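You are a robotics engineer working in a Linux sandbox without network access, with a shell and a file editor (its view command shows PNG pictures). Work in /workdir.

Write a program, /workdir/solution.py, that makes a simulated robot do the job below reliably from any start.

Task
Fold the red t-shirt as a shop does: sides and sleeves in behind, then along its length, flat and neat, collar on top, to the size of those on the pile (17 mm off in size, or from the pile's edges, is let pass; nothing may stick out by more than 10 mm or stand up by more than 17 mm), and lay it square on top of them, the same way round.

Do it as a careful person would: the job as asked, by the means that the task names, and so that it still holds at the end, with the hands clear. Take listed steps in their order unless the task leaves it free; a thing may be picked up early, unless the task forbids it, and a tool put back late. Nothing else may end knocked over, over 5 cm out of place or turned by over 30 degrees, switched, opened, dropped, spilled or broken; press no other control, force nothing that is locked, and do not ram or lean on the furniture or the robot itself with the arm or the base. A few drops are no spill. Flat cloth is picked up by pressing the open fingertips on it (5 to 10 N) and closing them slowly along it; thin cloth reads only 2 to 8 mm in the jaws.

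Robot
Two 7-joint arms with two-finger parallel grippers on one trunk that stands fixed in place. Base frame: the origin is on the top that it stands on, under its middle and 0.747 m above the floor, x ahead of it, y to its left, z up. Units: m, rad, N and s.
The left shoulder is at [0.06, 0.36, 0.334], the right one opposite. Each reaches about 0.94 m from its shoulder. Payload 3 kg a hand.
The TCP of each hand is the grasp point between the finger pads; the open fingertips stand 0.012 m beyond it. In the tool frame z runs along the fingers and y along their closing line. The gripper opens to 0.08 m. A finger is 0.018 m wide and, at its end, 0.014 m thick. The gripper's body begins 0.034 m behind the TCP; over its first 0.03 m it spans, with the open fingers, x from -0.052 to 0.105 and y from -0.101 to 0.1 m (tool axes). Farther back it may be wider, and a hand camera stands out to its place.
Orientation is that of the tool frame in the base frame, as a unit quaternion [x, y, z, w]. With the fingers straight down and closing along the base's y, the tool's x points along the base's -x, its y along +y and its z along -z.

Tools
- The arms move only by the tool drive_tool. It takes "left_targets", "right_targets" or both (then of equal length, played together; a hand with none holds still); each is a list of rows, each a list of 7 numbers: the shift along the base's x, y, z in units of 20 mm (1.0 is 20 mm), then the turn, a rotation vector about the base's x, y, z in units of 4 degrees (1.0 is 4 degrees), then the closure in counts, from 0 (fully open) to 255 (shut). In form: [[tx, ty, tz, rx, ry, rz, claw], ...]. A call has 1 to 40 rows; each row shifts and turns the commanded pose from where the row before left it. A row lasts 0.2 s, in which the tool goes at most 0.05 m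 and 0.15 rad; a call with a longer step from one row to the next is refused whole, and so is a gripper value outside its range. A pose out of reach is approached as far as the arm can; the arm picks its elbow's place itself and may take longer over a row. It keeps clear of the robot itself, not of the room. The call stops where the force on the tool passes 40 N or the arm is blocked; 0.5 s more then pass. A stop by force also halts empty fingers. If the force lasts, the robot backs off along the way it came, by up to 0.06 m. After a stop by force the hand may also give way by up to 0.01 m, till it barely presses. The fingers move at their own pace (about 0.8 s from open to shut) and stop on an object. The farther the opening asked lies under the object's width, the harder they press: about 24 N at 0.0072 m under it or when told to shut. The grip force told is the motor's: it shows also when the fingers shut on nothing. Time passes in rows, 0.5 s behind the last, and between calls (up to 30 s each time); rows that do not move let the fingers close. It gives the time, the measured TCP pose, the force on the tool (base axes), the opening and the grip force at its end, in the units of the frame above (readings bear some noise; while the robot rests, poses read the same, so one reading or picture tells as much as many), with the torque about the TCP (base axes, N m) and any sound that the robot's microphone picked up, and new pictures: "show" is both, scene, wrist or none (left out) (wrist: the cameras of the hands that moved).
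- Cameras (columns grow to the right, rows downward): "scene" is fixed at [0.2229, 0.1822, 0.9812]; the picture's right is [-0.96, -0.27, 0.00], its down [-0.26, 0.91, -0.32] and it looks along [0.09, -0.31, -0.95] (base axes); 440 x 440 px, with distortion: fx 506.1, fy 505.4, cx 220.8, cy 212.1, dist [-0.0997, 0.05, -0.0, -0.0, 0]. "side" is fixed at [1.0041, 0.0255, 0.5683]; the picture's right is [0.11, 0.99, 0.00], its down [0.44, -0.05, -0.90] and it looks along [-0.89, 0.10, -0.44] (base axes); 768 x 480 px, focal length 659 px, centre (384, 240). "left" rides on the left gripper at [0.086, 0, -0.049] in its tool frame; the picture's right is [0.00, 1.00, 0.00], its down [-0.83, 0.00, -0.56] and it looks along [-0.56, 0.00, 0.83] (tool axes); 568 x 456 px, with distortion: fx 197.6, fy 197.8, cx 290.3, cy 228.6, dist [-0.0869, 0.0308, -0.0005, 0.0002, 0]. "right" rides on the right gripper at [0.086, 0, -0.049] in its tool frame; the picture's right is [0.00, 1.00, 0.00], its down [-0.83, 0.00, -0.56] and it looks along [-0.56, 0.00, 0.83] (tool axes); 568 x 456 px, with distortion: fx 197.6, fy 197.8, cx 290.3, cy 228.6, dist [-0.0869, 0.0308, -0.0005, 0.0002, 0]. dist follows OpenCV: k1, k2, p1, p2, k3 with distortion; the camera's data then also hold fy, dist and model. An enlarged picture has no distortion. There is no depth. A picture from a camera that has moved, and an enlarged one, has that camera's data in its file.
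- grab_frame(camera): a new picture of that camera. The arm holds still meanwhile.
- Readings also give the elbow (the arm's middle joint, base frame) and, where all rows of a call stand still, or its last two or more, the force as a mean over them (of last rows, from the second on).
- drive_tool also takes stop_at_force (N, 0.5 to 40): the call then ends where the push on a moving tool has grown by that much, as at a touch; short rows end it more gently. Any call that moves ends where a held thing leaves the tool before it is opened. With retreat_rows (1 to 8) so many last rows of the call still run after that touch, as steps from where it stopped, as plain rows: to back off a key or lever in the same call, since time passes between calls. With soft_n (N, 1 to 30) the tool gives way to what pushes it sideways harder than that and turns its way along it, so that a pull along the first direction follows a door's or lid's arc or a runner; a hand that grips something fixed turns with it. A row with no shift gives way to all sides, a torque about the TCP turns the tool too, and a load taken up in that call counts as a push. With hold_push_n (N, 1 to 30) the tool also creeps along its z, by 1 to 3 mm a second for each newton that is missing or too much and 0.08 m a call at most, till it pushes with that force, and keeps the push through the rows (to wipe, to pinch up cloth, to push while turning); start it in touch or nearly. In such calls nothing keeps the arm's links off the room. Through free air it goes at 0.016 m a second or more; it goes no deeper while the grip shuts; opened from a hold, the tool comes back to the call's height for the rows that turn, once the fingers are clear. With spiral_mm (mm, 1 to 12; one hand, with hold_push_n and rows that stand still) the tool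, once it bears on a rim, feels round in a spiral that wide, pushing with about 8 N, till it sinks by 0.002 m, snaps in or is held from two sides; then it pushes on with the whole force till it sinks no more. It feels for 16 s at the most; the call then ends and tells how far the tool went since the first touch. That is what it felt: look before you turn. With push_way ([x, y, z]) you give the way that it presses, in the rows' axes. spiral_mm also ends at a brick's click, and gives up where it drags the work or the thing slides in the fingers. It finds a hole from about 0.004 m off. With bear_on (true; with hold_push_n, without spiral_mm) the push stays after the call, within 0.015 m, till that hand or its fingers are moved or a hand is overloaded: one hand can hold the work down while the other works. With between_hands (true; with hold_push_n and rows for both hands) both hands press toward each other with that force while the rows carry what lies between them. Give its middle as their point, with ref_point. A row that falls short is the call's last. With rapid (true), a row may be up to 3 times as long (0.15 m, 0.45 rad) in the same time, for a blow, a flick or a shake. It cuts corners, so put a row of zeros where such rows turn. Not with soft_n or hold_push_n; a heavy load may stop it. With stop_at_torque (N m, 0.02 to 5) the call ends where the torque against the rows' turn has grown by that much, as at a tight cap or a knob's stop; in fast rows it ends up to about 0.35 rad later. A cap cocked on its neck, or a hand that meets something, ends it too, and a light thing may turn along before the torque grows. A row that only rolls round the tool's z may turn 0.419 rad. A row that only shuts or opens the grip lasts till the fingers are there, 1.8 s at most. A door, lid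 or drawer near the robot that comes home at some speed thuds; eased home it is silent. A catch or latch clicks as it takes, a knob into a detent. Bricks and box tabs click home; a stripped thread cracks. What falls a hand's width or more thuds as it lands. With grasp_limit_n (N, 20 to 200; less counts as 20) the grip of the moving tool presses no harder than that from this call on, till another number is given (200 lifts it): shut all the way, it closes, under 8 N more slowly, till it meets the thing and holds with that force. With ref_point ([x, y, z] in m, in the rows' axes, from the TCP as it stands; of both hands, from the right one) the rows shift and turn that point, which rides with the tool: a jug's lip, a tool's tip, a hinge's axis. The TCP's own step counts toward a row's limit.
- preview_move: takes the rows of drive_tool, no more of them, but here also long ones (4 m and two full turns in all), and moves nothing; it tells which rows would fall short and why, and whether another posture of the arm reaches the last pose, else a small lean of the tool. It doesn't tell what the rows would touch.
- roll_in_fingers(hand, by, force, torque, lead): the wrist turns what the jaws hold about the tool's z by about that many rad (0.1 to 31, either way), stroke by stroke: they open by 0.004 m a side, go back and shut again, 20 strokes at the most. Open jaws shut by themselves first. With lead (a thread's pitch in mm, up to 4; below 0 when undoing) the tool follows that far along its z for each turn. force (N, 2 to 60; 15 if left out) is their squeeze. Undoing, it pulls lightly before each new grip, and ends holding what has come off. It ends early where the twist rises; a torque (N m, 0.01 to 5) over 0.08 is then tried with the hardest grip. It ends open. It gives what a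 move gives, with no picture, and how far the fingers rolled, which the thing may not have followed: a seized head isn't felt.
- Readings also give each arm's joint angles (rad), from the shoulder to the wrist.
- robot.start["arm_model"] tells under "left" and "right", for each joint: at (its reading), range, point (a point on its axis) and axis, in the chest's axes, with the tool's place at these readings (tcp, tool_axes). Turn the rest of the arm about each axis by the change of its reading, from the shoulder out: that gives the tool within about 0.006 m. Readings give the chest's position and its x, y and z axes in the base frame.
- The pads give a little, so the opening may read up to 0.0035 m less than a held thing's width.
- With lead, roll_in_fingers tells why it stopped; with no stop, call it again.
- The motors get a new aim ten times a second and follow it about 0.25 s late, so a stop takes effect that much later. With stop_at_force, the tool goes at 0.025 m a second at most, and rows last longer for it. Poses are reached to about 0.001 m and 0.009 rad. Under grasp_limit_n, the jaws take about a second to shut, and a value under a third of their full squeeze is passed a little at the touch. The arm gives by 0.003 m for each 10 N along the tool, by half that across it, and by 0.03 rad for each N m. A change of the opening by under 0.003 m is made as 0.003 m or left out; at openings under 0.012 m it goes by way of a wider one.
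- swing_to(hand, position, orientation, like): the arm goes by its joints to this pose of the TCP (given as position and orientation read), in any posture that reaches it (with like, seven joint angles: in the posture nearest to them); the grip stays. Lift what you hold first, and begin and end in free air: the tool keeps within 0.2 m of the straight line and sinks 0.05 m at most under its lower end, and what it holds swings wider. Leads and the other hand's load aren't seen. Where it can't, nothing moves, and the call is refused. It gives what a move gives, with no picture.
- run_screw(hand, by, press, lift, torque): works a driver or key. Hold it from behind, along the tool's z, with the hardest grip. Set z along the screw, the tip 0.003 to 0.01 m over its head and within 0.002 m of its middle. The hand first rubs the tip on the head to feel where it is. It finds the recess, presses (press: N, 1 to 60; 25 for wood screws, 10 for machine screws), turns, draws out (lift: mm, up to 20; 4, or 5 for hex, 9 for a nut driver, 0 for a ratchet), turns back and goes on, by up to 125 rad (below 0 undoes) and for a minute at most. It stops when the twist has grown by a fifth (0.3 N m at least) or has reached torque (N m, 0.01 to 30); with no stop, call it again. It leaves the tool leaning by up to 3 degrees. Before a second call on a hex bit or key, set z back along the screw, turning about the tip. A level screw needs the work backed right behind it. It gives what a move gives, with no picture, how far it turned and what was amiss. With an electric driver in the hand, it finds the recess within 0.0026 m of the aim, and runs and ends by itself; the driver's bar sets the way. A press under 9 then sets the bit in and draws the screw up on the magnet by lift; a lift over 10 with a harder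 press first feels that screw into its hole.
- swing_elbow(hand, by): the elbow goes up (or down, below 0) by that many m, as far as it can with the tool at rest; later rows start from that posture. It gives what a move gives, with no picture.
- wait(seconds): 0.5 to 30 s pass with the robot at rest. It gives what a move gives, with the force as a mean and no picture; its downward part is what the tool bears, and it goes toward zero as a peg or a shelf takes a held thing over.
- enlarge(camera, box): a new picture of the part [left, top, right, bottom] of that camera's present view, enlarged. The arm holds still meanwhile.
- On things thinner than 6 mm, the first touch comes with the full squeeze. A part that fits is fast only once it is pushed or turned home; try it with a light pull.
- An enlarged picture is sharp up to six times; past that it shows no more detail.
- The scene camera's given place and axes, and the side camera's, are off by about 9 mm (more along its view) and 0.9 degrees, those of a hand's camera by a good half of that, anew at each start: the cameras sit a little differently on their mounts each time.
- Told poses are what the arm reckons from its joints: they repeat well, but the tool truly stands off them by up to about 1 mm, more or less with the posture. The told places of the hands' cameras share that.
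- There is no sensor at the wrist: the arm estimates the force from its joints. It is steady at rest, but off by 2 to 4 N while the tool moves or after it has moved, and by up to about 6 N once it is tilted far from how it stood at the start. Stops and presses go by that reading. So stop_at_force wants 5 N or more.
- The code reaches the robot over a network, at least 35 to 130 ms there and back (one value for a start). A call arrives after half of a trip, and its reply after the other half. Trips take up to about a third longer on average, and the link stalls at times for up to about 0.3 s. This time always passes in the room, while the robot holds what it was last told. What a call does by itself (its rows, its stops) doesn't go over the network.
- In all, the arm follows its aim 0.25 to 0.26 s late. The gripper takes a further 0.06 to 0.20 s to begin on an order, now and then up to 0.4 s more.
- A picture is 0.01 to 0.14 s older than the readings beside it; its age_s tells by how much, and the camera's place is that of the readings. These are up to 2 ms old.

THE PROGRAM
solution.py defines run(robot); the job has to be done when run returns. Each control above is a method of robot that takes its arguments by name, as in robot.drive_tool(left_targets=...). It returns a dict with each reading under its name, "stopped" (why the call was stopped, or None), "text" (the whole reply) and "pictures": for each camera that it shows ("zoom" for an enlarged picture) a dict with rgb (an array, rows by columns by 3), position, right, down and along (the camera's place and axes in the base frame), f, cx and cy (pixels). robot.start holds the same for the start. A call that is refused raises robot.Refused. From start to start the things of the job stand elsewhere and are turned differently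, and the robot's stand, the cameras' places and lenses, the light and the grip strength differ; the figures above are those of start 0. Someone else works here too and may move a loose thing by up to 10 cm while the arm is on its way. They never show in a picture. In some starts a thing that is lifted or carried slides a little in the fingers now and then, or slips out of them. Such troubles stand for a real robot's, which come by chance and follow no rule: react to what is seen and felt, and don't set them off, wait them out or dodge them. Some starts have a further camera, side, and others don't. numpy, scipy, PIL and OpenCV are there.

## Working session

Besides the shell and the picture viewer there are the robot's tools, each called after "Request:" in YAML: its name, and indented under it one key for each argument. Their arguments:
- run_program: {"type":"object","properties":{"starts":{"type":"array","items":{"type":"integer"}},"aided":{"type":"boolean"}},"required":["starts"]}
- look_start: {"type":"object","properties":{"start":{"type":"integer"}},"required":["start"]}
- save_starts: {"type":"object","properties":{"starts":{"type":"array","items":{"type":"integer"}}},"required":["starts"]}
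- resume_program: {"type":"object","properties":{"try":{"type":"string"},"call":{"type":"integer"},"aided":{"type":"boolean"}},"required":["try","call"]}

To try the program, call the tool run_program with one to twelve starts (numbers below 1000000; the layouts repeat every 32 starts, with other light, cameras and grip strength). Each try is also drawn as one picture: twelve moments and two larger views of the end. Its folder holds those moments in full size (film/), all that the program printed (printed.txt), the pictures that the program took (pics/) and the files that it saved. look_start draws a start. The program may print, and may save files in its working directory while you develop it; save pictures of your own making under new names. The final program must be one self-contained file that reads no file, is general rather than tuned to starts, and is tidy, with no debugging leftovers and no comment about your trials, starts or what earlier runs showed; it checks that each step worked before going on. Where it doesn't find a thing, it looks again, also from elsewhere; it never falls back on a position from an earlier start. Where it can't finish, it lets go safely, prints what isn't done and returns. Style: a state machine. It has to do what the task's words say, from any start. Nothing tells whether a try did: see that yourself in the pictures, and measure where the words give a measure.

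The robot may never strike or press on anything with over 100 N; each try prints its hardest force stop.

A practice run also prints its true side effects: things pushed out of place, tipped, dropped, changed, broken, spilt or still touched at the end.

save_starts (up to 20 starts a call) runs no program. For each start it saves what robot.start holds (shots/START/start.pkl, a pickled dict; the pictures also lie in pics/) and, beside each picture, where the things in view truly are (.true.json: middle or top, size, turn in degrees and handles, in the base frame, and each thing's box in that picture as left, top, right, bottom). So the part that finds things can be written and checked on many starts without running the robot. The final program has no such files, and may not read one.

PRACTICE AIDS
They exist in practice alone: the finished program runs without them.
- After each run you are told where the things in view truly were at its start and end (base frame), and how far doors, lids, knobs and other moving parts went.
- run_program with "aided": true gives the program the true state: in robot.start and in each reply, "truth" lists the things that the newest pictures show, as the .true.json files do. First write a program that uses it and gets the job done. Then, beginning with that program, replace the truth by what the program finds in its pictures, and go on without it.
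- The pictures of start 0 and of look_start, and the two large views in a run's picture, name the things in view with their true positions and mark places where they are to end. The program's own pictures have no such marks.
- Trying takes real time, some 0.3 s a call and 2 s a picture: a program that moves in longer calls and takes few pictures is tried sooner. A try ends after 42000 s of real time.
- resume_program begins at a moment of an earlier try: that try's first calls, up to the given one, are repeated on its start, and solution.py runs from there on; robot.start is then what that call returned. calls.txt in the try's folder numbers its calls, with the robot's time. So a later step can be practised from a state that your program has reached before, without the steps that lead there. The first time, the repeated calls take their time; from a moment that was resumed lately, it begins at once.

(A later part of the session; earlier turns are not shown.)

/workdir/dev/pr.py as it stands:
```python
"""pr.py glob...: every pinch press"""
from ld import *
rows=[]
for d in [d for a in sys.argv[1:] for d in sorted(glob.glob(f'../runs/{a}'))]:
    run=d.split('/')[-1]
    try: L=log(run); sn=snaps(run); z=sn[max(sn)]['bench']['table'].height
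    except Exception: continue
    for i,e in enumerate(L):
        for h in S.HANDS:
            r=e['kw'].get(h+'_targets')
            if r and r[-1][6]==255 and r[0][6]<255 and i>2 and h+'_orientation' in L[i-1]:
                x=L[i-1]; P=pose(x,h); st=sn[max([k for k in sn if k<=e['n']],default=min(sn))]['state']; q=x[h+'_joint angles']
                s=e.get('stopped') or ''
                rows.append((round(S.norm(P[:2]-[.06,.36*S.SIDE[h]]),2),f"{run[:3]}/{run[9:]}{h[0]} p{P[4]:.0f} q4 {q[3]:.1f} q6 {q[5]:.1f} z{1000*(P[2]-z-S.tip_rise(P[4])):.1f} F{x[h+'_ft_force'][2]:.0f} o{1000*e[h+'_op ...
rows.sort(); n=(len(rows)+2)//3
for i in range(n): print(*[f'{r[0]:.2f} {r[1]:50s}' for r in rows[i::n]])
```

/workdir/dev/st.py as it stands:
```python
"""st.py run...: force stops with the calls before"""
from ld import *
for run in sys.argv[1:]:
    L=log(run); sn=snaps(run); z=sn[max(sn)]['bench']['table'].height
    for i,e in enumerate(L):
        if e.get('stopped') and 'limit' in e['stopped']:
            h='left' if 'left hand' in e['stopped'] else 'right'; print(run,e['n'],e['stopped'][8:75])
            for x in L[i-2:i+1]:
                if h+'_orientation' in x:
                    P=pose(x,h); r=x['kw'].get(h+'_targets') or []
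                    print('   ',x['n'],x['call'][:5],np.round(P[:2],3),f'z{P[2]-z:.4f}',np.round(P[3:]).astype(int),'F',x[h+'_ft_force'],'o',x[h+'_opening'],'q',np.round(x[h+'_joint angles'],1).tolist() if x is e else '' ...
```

Request:
run_program:
  starts: [68,69,80]
  aided: true

```text
start 68: the program ran to its end; ended at 103 s after 82 calls; force stops 1, the hardest at 45 N; side effects: none; picture: runs/052_start68/film.png
truly, at the start (base frame, m): red t-shirt middle [0.212, -0.065, 0.018], its own corners (two of the hem, then the upper outer ends) [[0.169, -0.1, -0.001], [0.215, -0.058, -0.002], [0.259, -0.117, -0.002], [0.142, 0.036, -0.002]], the middle of its top edge [0.248, -0.02, -0.002], 22% lying open; folded blue t-shirt middle [0.342, -0.422, 0.048], turned -82.0 degrees; folded yellow t-shirt middle [0.353, -0.425, 0.027], turned -81.0 degrees; folded green t-shirt middle [0.347, -0.423, 0.007], turned -84.0 degrees
truly, at the end (base frame, m): red t-shirt middle [0.212, -0.065, 0.018], its own corners (two of the hem, then the upper outer ends) [[0.169, -0.1, -0.001], [0.215, -0.058, -0.002], [0.259, -0.117, -0.002], [0.142, 0.036, -0.002]], the middle of its top edge [0.248, -0.02, -0.002], 22% lying open

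start 69: the program crashed; ended at 80 s after 63 calls; force stops 2, the hardest at 59 N; side effects: none; picture: runs/052_start69/film.png
truly, at the start (base frame, m): red t-shirt middle [0.187, 0.141, 0.017], its own corners (two of the hem, then the upper outer ends) [[0.14, 0.112, -0.002], [0.19, 0.147, -0.003], [0.227, 0.084, -0.004], [0.129, 0.25, -0.003]], the middle of its top edge [0.228, 0.182, -0.003], 22% lying open
truly, at the end (base frame, m): red t-shirt middle [0.187, 0.141, 0.017], its own corners (two of the hem, then the upper outer ends) [[0.14, 0.112, -0.002], [0.19, 0.147, -0.003], [0.227, 0.084, -0.004], [0.129, 0.25, -0.003]], the middle of its top edge [0.228, 0.182, -0.003], 22% lying open
Traceback (most recent call last):
  File "solution.py", line 1939, in run
    try: CONF.get('go',Job.run)(job)
         ~~~~~~~~~~~~~~~~~~~~~~^^^^^
  File "solution.py", line 1963, in go
    b.move({h:[Way(at(spot,z+0.13))]})
    ~~~~~~^^^^^^^^^^^^^^^^^^^^^^^^^^^^
  File "solution.py", line 1933, in move
    s=move0(self,ways,**k)
  File "solution.py", line 484, in move
    stances = self.rows(ways)
  File "solution.py", line 379, in rows
    raise NoWay(f"not enough {kind} for the {hand} arm near {np.round(place, 2)}")
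<run_path>.NoWay: not enough aim for the left arm near [0.39 0.36 0.08]

start 80: the program ran to its end; ended at 101 s after 83 calls; force stops 2, the hardest at 53 N; side effects: none; picture: runs/052_start80/film.png
truly, at the start (base frame, m): red t-shirt middle [0.221, 0.026, 0.013], its own corners (two of the hem, then the upper outer ends) [[0.27, 0.052, -0.006], [0.217, 0.02, -0.007], [0.184, 0.085, -0.008], [0.272, -0.086, -0.007]], the middle of its top edge [0.177, -0.012, -0.007], 22% lying open; folded blue t-shirt middle [0.31, 0.449, 0.043], turned 95.0 degrees; folded yellow t-shirt middle [0.298, 0.445, 0.022], turned 96.0 degrees; folded green t-shirt middle [0.304, 0.44, 0.001], turned 93.0 degrees
truly, at the end (base frame, m): red t-shirt middle [0.221, 0.026, 0.013], its own corners (two of the hem, then the upper outer ends) [[0.27, 0.052, -0.006], [0.217, 0.02, -0.007], [0.184, 0.085, -0.008], [0.272, -0.086, -0.007]], the middle of its top edge [0.177, -0.012, -0.007], 22% lying open; folded blue t-shirt middle [0.31, 0.449, 0.043], turned 95.0 degrees; folded yellow t-shirt middle [0.298, 0.445, 0.022], turned 96.0 degrees
```

```bash
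cd /workdir/dev; for s in 68 69 80; do grep -v "^#\|press\|shut" ../runs/052_start$s/notes.txt | sed 's/(the readings.*//;s/the force on the tool passed its limit//' | cut -c1-200; done
```

```text
   touch l [0.4002, 0.0998, -0.0025] F[0.9, 0.2, 1.6]
   touch r [0.4245, -0.0996, -0.0031] F[0.1, -0.6, -0.2]
r 0.33 p 14 y0 -0.1 4.3/-0.6/0 3.4/-0.5/0 2.3/-0.6/1 1.4/-0.5/0 0.4/-0.5/-0 0.3/0.4/3 0.3/1.4/6
    pre 0.0004 0.3/F3/o30 0.3/F4/o0 0.3/F4/o30
    pre 0.001 0.3/F4/o30 0.3/F4/o0 0.3/F0/o30
    pre 0.002 0.3/F6/o30 0.1/F6/o0 0.1/F-0/o30
r 0.33 p 0 y0 -0.4 4.7/0.1/1 3.6/0.0/1 2.6/0.0/0 1.5/-0.1/1 0.4/-0.2/2 0.1/0.5/6 0.0/1.4/7
    pre 0.0004 0.0/F5/o30 0.1/F2/o0 0.0/F2/o30
    pre 0.001 0.0/F5/o30 0.0/F5/o0 0.0/F1/o30
STOP 62 stopped in row 4 (left hand):  at 45 N 
    pre 0.002 0.0/F8/o30 -0.1/F2/o0S -0.1/F8/o30
r 0.25 p 32 y0 -0.3 4.7/-0.0/0 3.6/-0.1/2 2.6/-0.1/1 1.7/0.0/-0 0.5/-0.2/0 0.6/0.9/0
    pre 0.0004 0.6/F0/o30 0.5/F0/o0 0.5/F0/o30
    pre 0.001 0.5/F0/o30 0.3/F1/o0 0.3/F1/o30
    pre 0.002 0.3/F4/o30 0.2/F4/o0 0.2/F1/o30
END t 102.9 w 68
   touch l [0.4001, 0.1003, -0.0034] F[-2.4, -2.7, -0.9]
   touch r [0.413, -0.0879, -0.0039] F[1.3, -0.2, 0.5]
r 0.33 p 14 y0 -0.1 4.8/-0.1/2 4.0/0.1/2 3.1/0.2/1 1.6/-0.3/2 0.8/-0.1/2 0.0/0.1/3 0.0/1.1/6
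    pre 0.0004 0.0/F2/o30 0.0/F2/o0 0.0/F2/o30
    pre 0.001 0.0/F5/o30 0.0/F5/o0 0.0/F5/o29
    pre 0.002 -0.1/F8/o29 0.0/F8/o0 0.0/F1/o30
r 0.33 p 0 y0 0.1 5.2/0.1/1 4.0/-0.1/1 2.9/-0.2/1 1.8/-0.3/2 0.8/-0.3/2 0.0/-0.1/2 -0.1/0.8/5
    pre 0.0004 -0.1/F2/o30 -0.1/F2/o0 -0.1/F2/o30
STOP 59 stopped in row 3 (left hand):  at 40 N 
    pre 0.001 -0.1/F6/o30 -0.1/F1/o12S -0.1/F4/o30
STOP 62 stopped in row 3 (left hand):  at 59 N 
    pre 0.002 -0.1/F8/o30 -0.1/F1/o18S -0.1/F8/o30
CRASH Traceback (most recent call last):
  File "solution.py", line 1939, in run
    try: CONF.get('go',Job.run)(job)
         ~~~~~~~~~~~~~~~~~~~~~~^^^^^
  File "solution.py", line 1963, in go
    b.move({h:[Way(at(spot,z+0.13))]})
    ~~~~~~^^^^^^^^^^^^^^^^^^^^^^^^^^^^
  File "solution.py", line 1933, in move
    s=move0(self,ways,**k)
  File "solution.py", line 484, in move
    stances = self.rows(ways)
  File "solution.py", line 379, in rows
    raise NoWay(f"not enough {kind} for the {hand} arm near {np.round(place, 2)}")
<run_path>.NoWay: not enough aim for the left arm near [0.39 0.36 0.08]

   touch l [0.3874, 0.1632, -0.008] F[-1.3, 1.0, -0.5]
   touch r [0.3629, -0.162, -0.008] F[-0.5, -1.0, -1.9]
r 0.33 p 14 y0 -0.3 5.3/0.6/-0 4.0/0.3/-1 3.1/0.4/-1 2.0/0.3/-0 1.0/0.3/-0 0.2/0.5/0 0.1/1.4/4
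    pre 0.0004 0.1/F1/o30 0.1/F1/o0 0.1/F1/o30
    pre 0.001 0.1/F4/o30 0.1/F4/o0 0.1/F4/o30
    pre 0.002 0.1/F8/o30 0.2/F8/o0 0.2/F1/o30
r 0.33 p 0 y0 0.0 5.0/0.0/-1 3.7/-0.3/-1 2.9/-0.1/-1 1.8/-0.2/-1 0.9/-0.1/-1 0.1/0.1/-0 0.0/1.0/3
    pre 0.0004 0.0/F2/o30 0.0/F-0/o0 0.0/F-0/o30
STOP 59 stopped in row 4 (right hand):  at 40 N 
    pre 0.001 0.0/F2/o30 0.0/F-1/o0S 0.1/F2/o30
STOP 62 stopped in row 1 (right hand):  at 53 N 
    pre 0.002 0.1/F5/o30 -0.1/F-1/o24S -0.1/F5/o30
r 0.25 p 32 y0 -0.2 4.5/-0.3/-1 3.8/0.0/-1 2.4/-0.4/-1 1.6/-0.2/-1 0.5/-0.3/-1 0.3/0.5/2 0.3/1.5/3
    pre 0.0004 0.3/F3/o30 0.4/F-0/o0 0.4/F-0/o30
    pre 0.001 0.3/F3/o30 0.2/F4/o0 0.3/F-1/o30
    pre 0.002 0.2/F7/o30 0.1/F6/o0 0.1/F-0/o30
END t 100.8 w 66
```

```bash
cd /workdir/dev; python3 ov.py 6 051_start65 051_start80 2>&1 | tail -3
```

```text
(no output)
```

View /workdir/v/a.png

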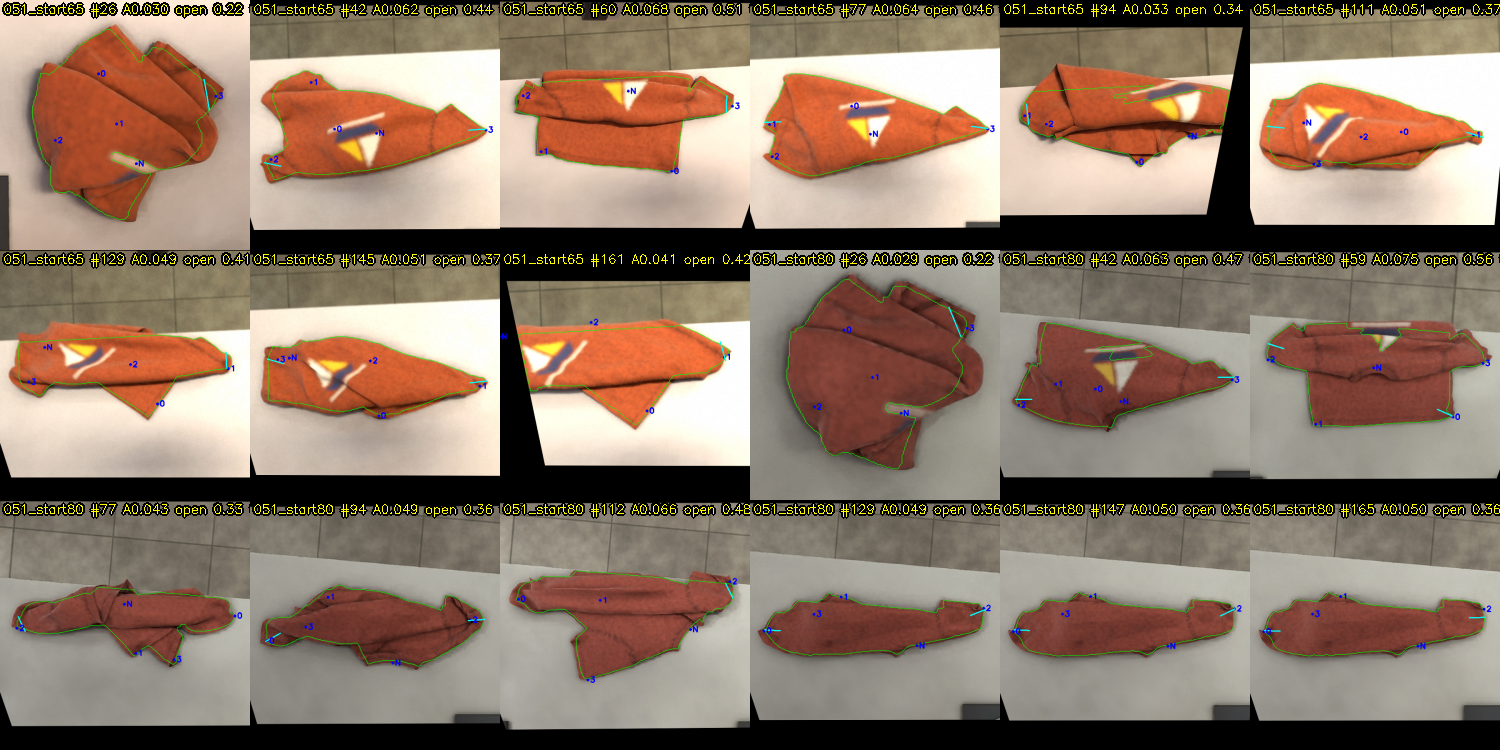

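```bash
cd /workdir/dev; python3 ov.py 4 051_start64:3,7,8,9,10,11,12 051_start68:6,9 051_start69:10 051_start76:5 2>&1 | tail -3; grep -A3 "fold_\|slide" ../runs/051_start64/notes.txt | grep "plan" | head -5 | cut -c1-200
```

```text
   plan 0 cost 3.4 l [0.488, 0.236][1, 1]->[0.492, -0.04, 0.007][0, 0, -18] r [0.169, 0.143][-10, -4]->[0.17, 0.042, 0.007][-31, 9, -12]
   plan 0 cost 3.8 l [0.171, -0.143][11, -2]->[0.172, -0.034, 0.007][34, 10, 12] r [0.489, -0.231][0, 1]->[0.491, 0.049, 0.007][1, 0, 18]
   plan 0 cost 0.9 l [0.489, 0.062][-71, 3]->[0.355, 0.14, -0.007][-5, 3, 0] r [0.249, -0.034][13, 5]->[0.345, -0.119, -0.007][79, 5, 0]
   plan 0 cost 13.1 l [0.381, 0.225][-28, -2]->[0.201, -0.163, 0.015][-38, -19, -16] r [0.506, 0.167][-13, 33]->[0.326, -0.22, 0.015][-7, 33, -16]
   plan 0 cost 13.3 l [0.381, 0.229][-30, -2]->[0.204, -0.151, 0.015][-34, -17, -17] r [0.511, 0.178][-18, 34]->[0.326, -0.216, 0.015][-12, 32, -14]
```

View /workdir/v/a.png

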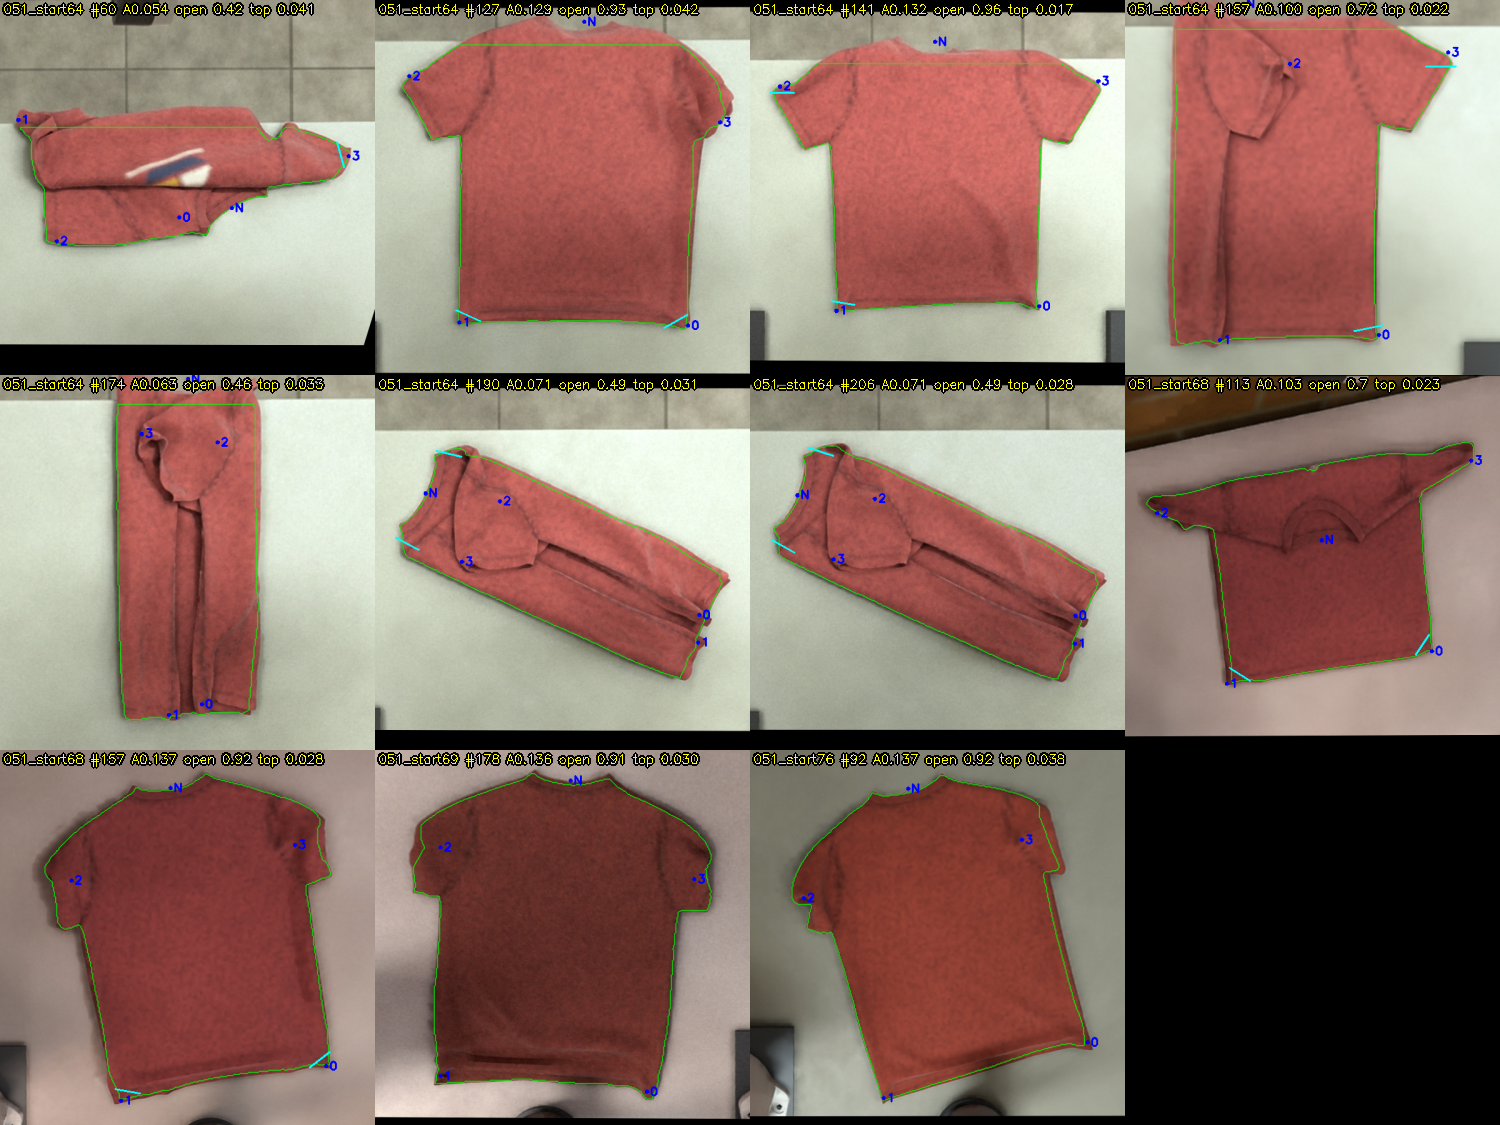

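```bash
mkdir -p /tmp/w; cd /workdir/dev; ls; wc -l m*.py; cat m00_head.py; cat ed.py mk.py
```

```text
all.sh
base0.py
c1.py
c10.py
c2.py
c3.py
c4.py
c5.py
c6.py
c7.py
c8.py
c9.py
calls.py
dbg.py
dry.py
e1.py
e10.py
e11.py
e12.py
e13.py
e14.py
e15.py
e16.py
e17.py
e18.py
e19.py
e2.py
e20.py
e3.py
e4.py
e5.py
e6.py
e7.py
e8.py
e9.py
ed.py
edges.pkl
fake.py
fin.py
kin0.py
lay2.py
ld.py
m00_head.py
m10_motion.py
m20_camera.py
m30_sight.py
m40_hands.py
m50_job.py
map1.py
mk.py
mk.sh
old
old_laying_fold.txt
old_laying_side.txt
old_m50_hemfold.txt
ov.py
pk.py
place.py
pr.py
ps.py
rect.py
sheet.py
show.sh
sm.sh
st.py
t1.py
t10.py
t2.py
t3.py
t4.py
t5.py
t6.py
t7.py
t8.py
t9.py
top.py
truth0.pkl
v5.sh
vis.py
world.py
x_dev.py
x_exp.py
x_run.py
zs.py
   64 m00_head.py
  443 m10_motion.py
   83 m20_camera.py
  269 m30_sight.py
  418 m40_hands.py
  559 m50_job.py
   12 map1.py
   10 mk.py
 1858 total
import copy
import itertools
import math

import cv2
import numpy as np
from scipy import ndimage, optimize
from scipy.spatial.transform import Rotation

HANDS = ("left", "right")
OTHER = {"left": "right", "right": "left"}
SIDE = {"left": 1.0, "right": -1.0}
UP = np.array([0.0, 0.0, 1.0])
SHUT = 255


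class Trouble(Exception):
    """A step did not work out; the message says what is amiss."""


class NoWay(Trouble):
    """A planned move is out of reach or not clear."""


class Lost(Trouble):
    """The t-shirt is not where the hands look for it."""


class Untidy(Trouble):
    """The folds came out so badly that the t-shirt has to be spread out again."""


def unit(v):
    v = np.asarray(v, float)
    return v / max(np.linalg.norm(v), 1e-9)


def norm(v):
    return float(np.linalg.norm(v))


def perp(v):
    return np.array([-v[1], v[0]])


def heading(v):
    return math.degrees(math.atan2(v[1], v[0]))


def direction(degrees):
    return np.array([math.cos(math.radians(degrees)), math.sin(math.radians(degrees))])


def wrap(degrees):
    return (degrees + 180.0) % 360.0 - 180.0


def at(xy, z):
    return np.array([xy[0], xy[1], z], float)


def claw_for(opening):
    return max(0, round(SHUT * (1.0 - opening / 0.08)))

def sub(f,a,b,new):
    s=open(f).read(); i=s.index(a); j=s.index(b,i) if b else len(s); open(f,'w').write(s[:i]+new+s[j:])
def rep(f,a,b):
    s=open(f).read(); assert s.count(a)==1,(a,s.count(a)); open(f,'w').write(s.replace(a,b))
M0,M1,M2,M3,M4,M5='m00_head.py m10_motion.py m20_camera.py m30_sight.py m40_hands.py m50_job.py'.split()
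"""mk.py [final] | [CONF-expr] [TRY n] [extra.py]: builds solution.py (n = Spy number of a move call with a snapshot)"""
import sys,glob,pickle,zlib,base64,os,re
os.chdir('/workdir/dev'); src=''.join(open(f).read() for f in sorted(glob.glob('m[0-9]*.py'))); a=sys.argv[1:]
if a[:1]!=['final']:
    snaps={}; extra=''.join(open(x).read() for x in a if x.endswith('.py')); a=[x for x in a if not x.endswith('.py')]
    if len(a)>2:
        d=pickle.load(open(f'../runs/{a[1]}/snaps.pkl','rb'))[int(a[2])]; snaps[d['t']]=base64.b64encode(zlib.compress(pickle.dumps(d))).decode()
        L=pickle.load(open(f'../runs/{a[1]}/log.pkl','rb')); n=len(open(f'../runs/{a[1]}/calls.txt').read().strip().split('\n')); print('resume',a[1],'at call',n-len(L)+int(a[2]),d['state'])
    src+=open('x_dev.py').read()+open('x_run.py').read()+extra+f'\nCONF=dict({a[0] if a else ""})\nSNAPS={snaps!r}\n'
open('../solution.py','w').write(src)
```

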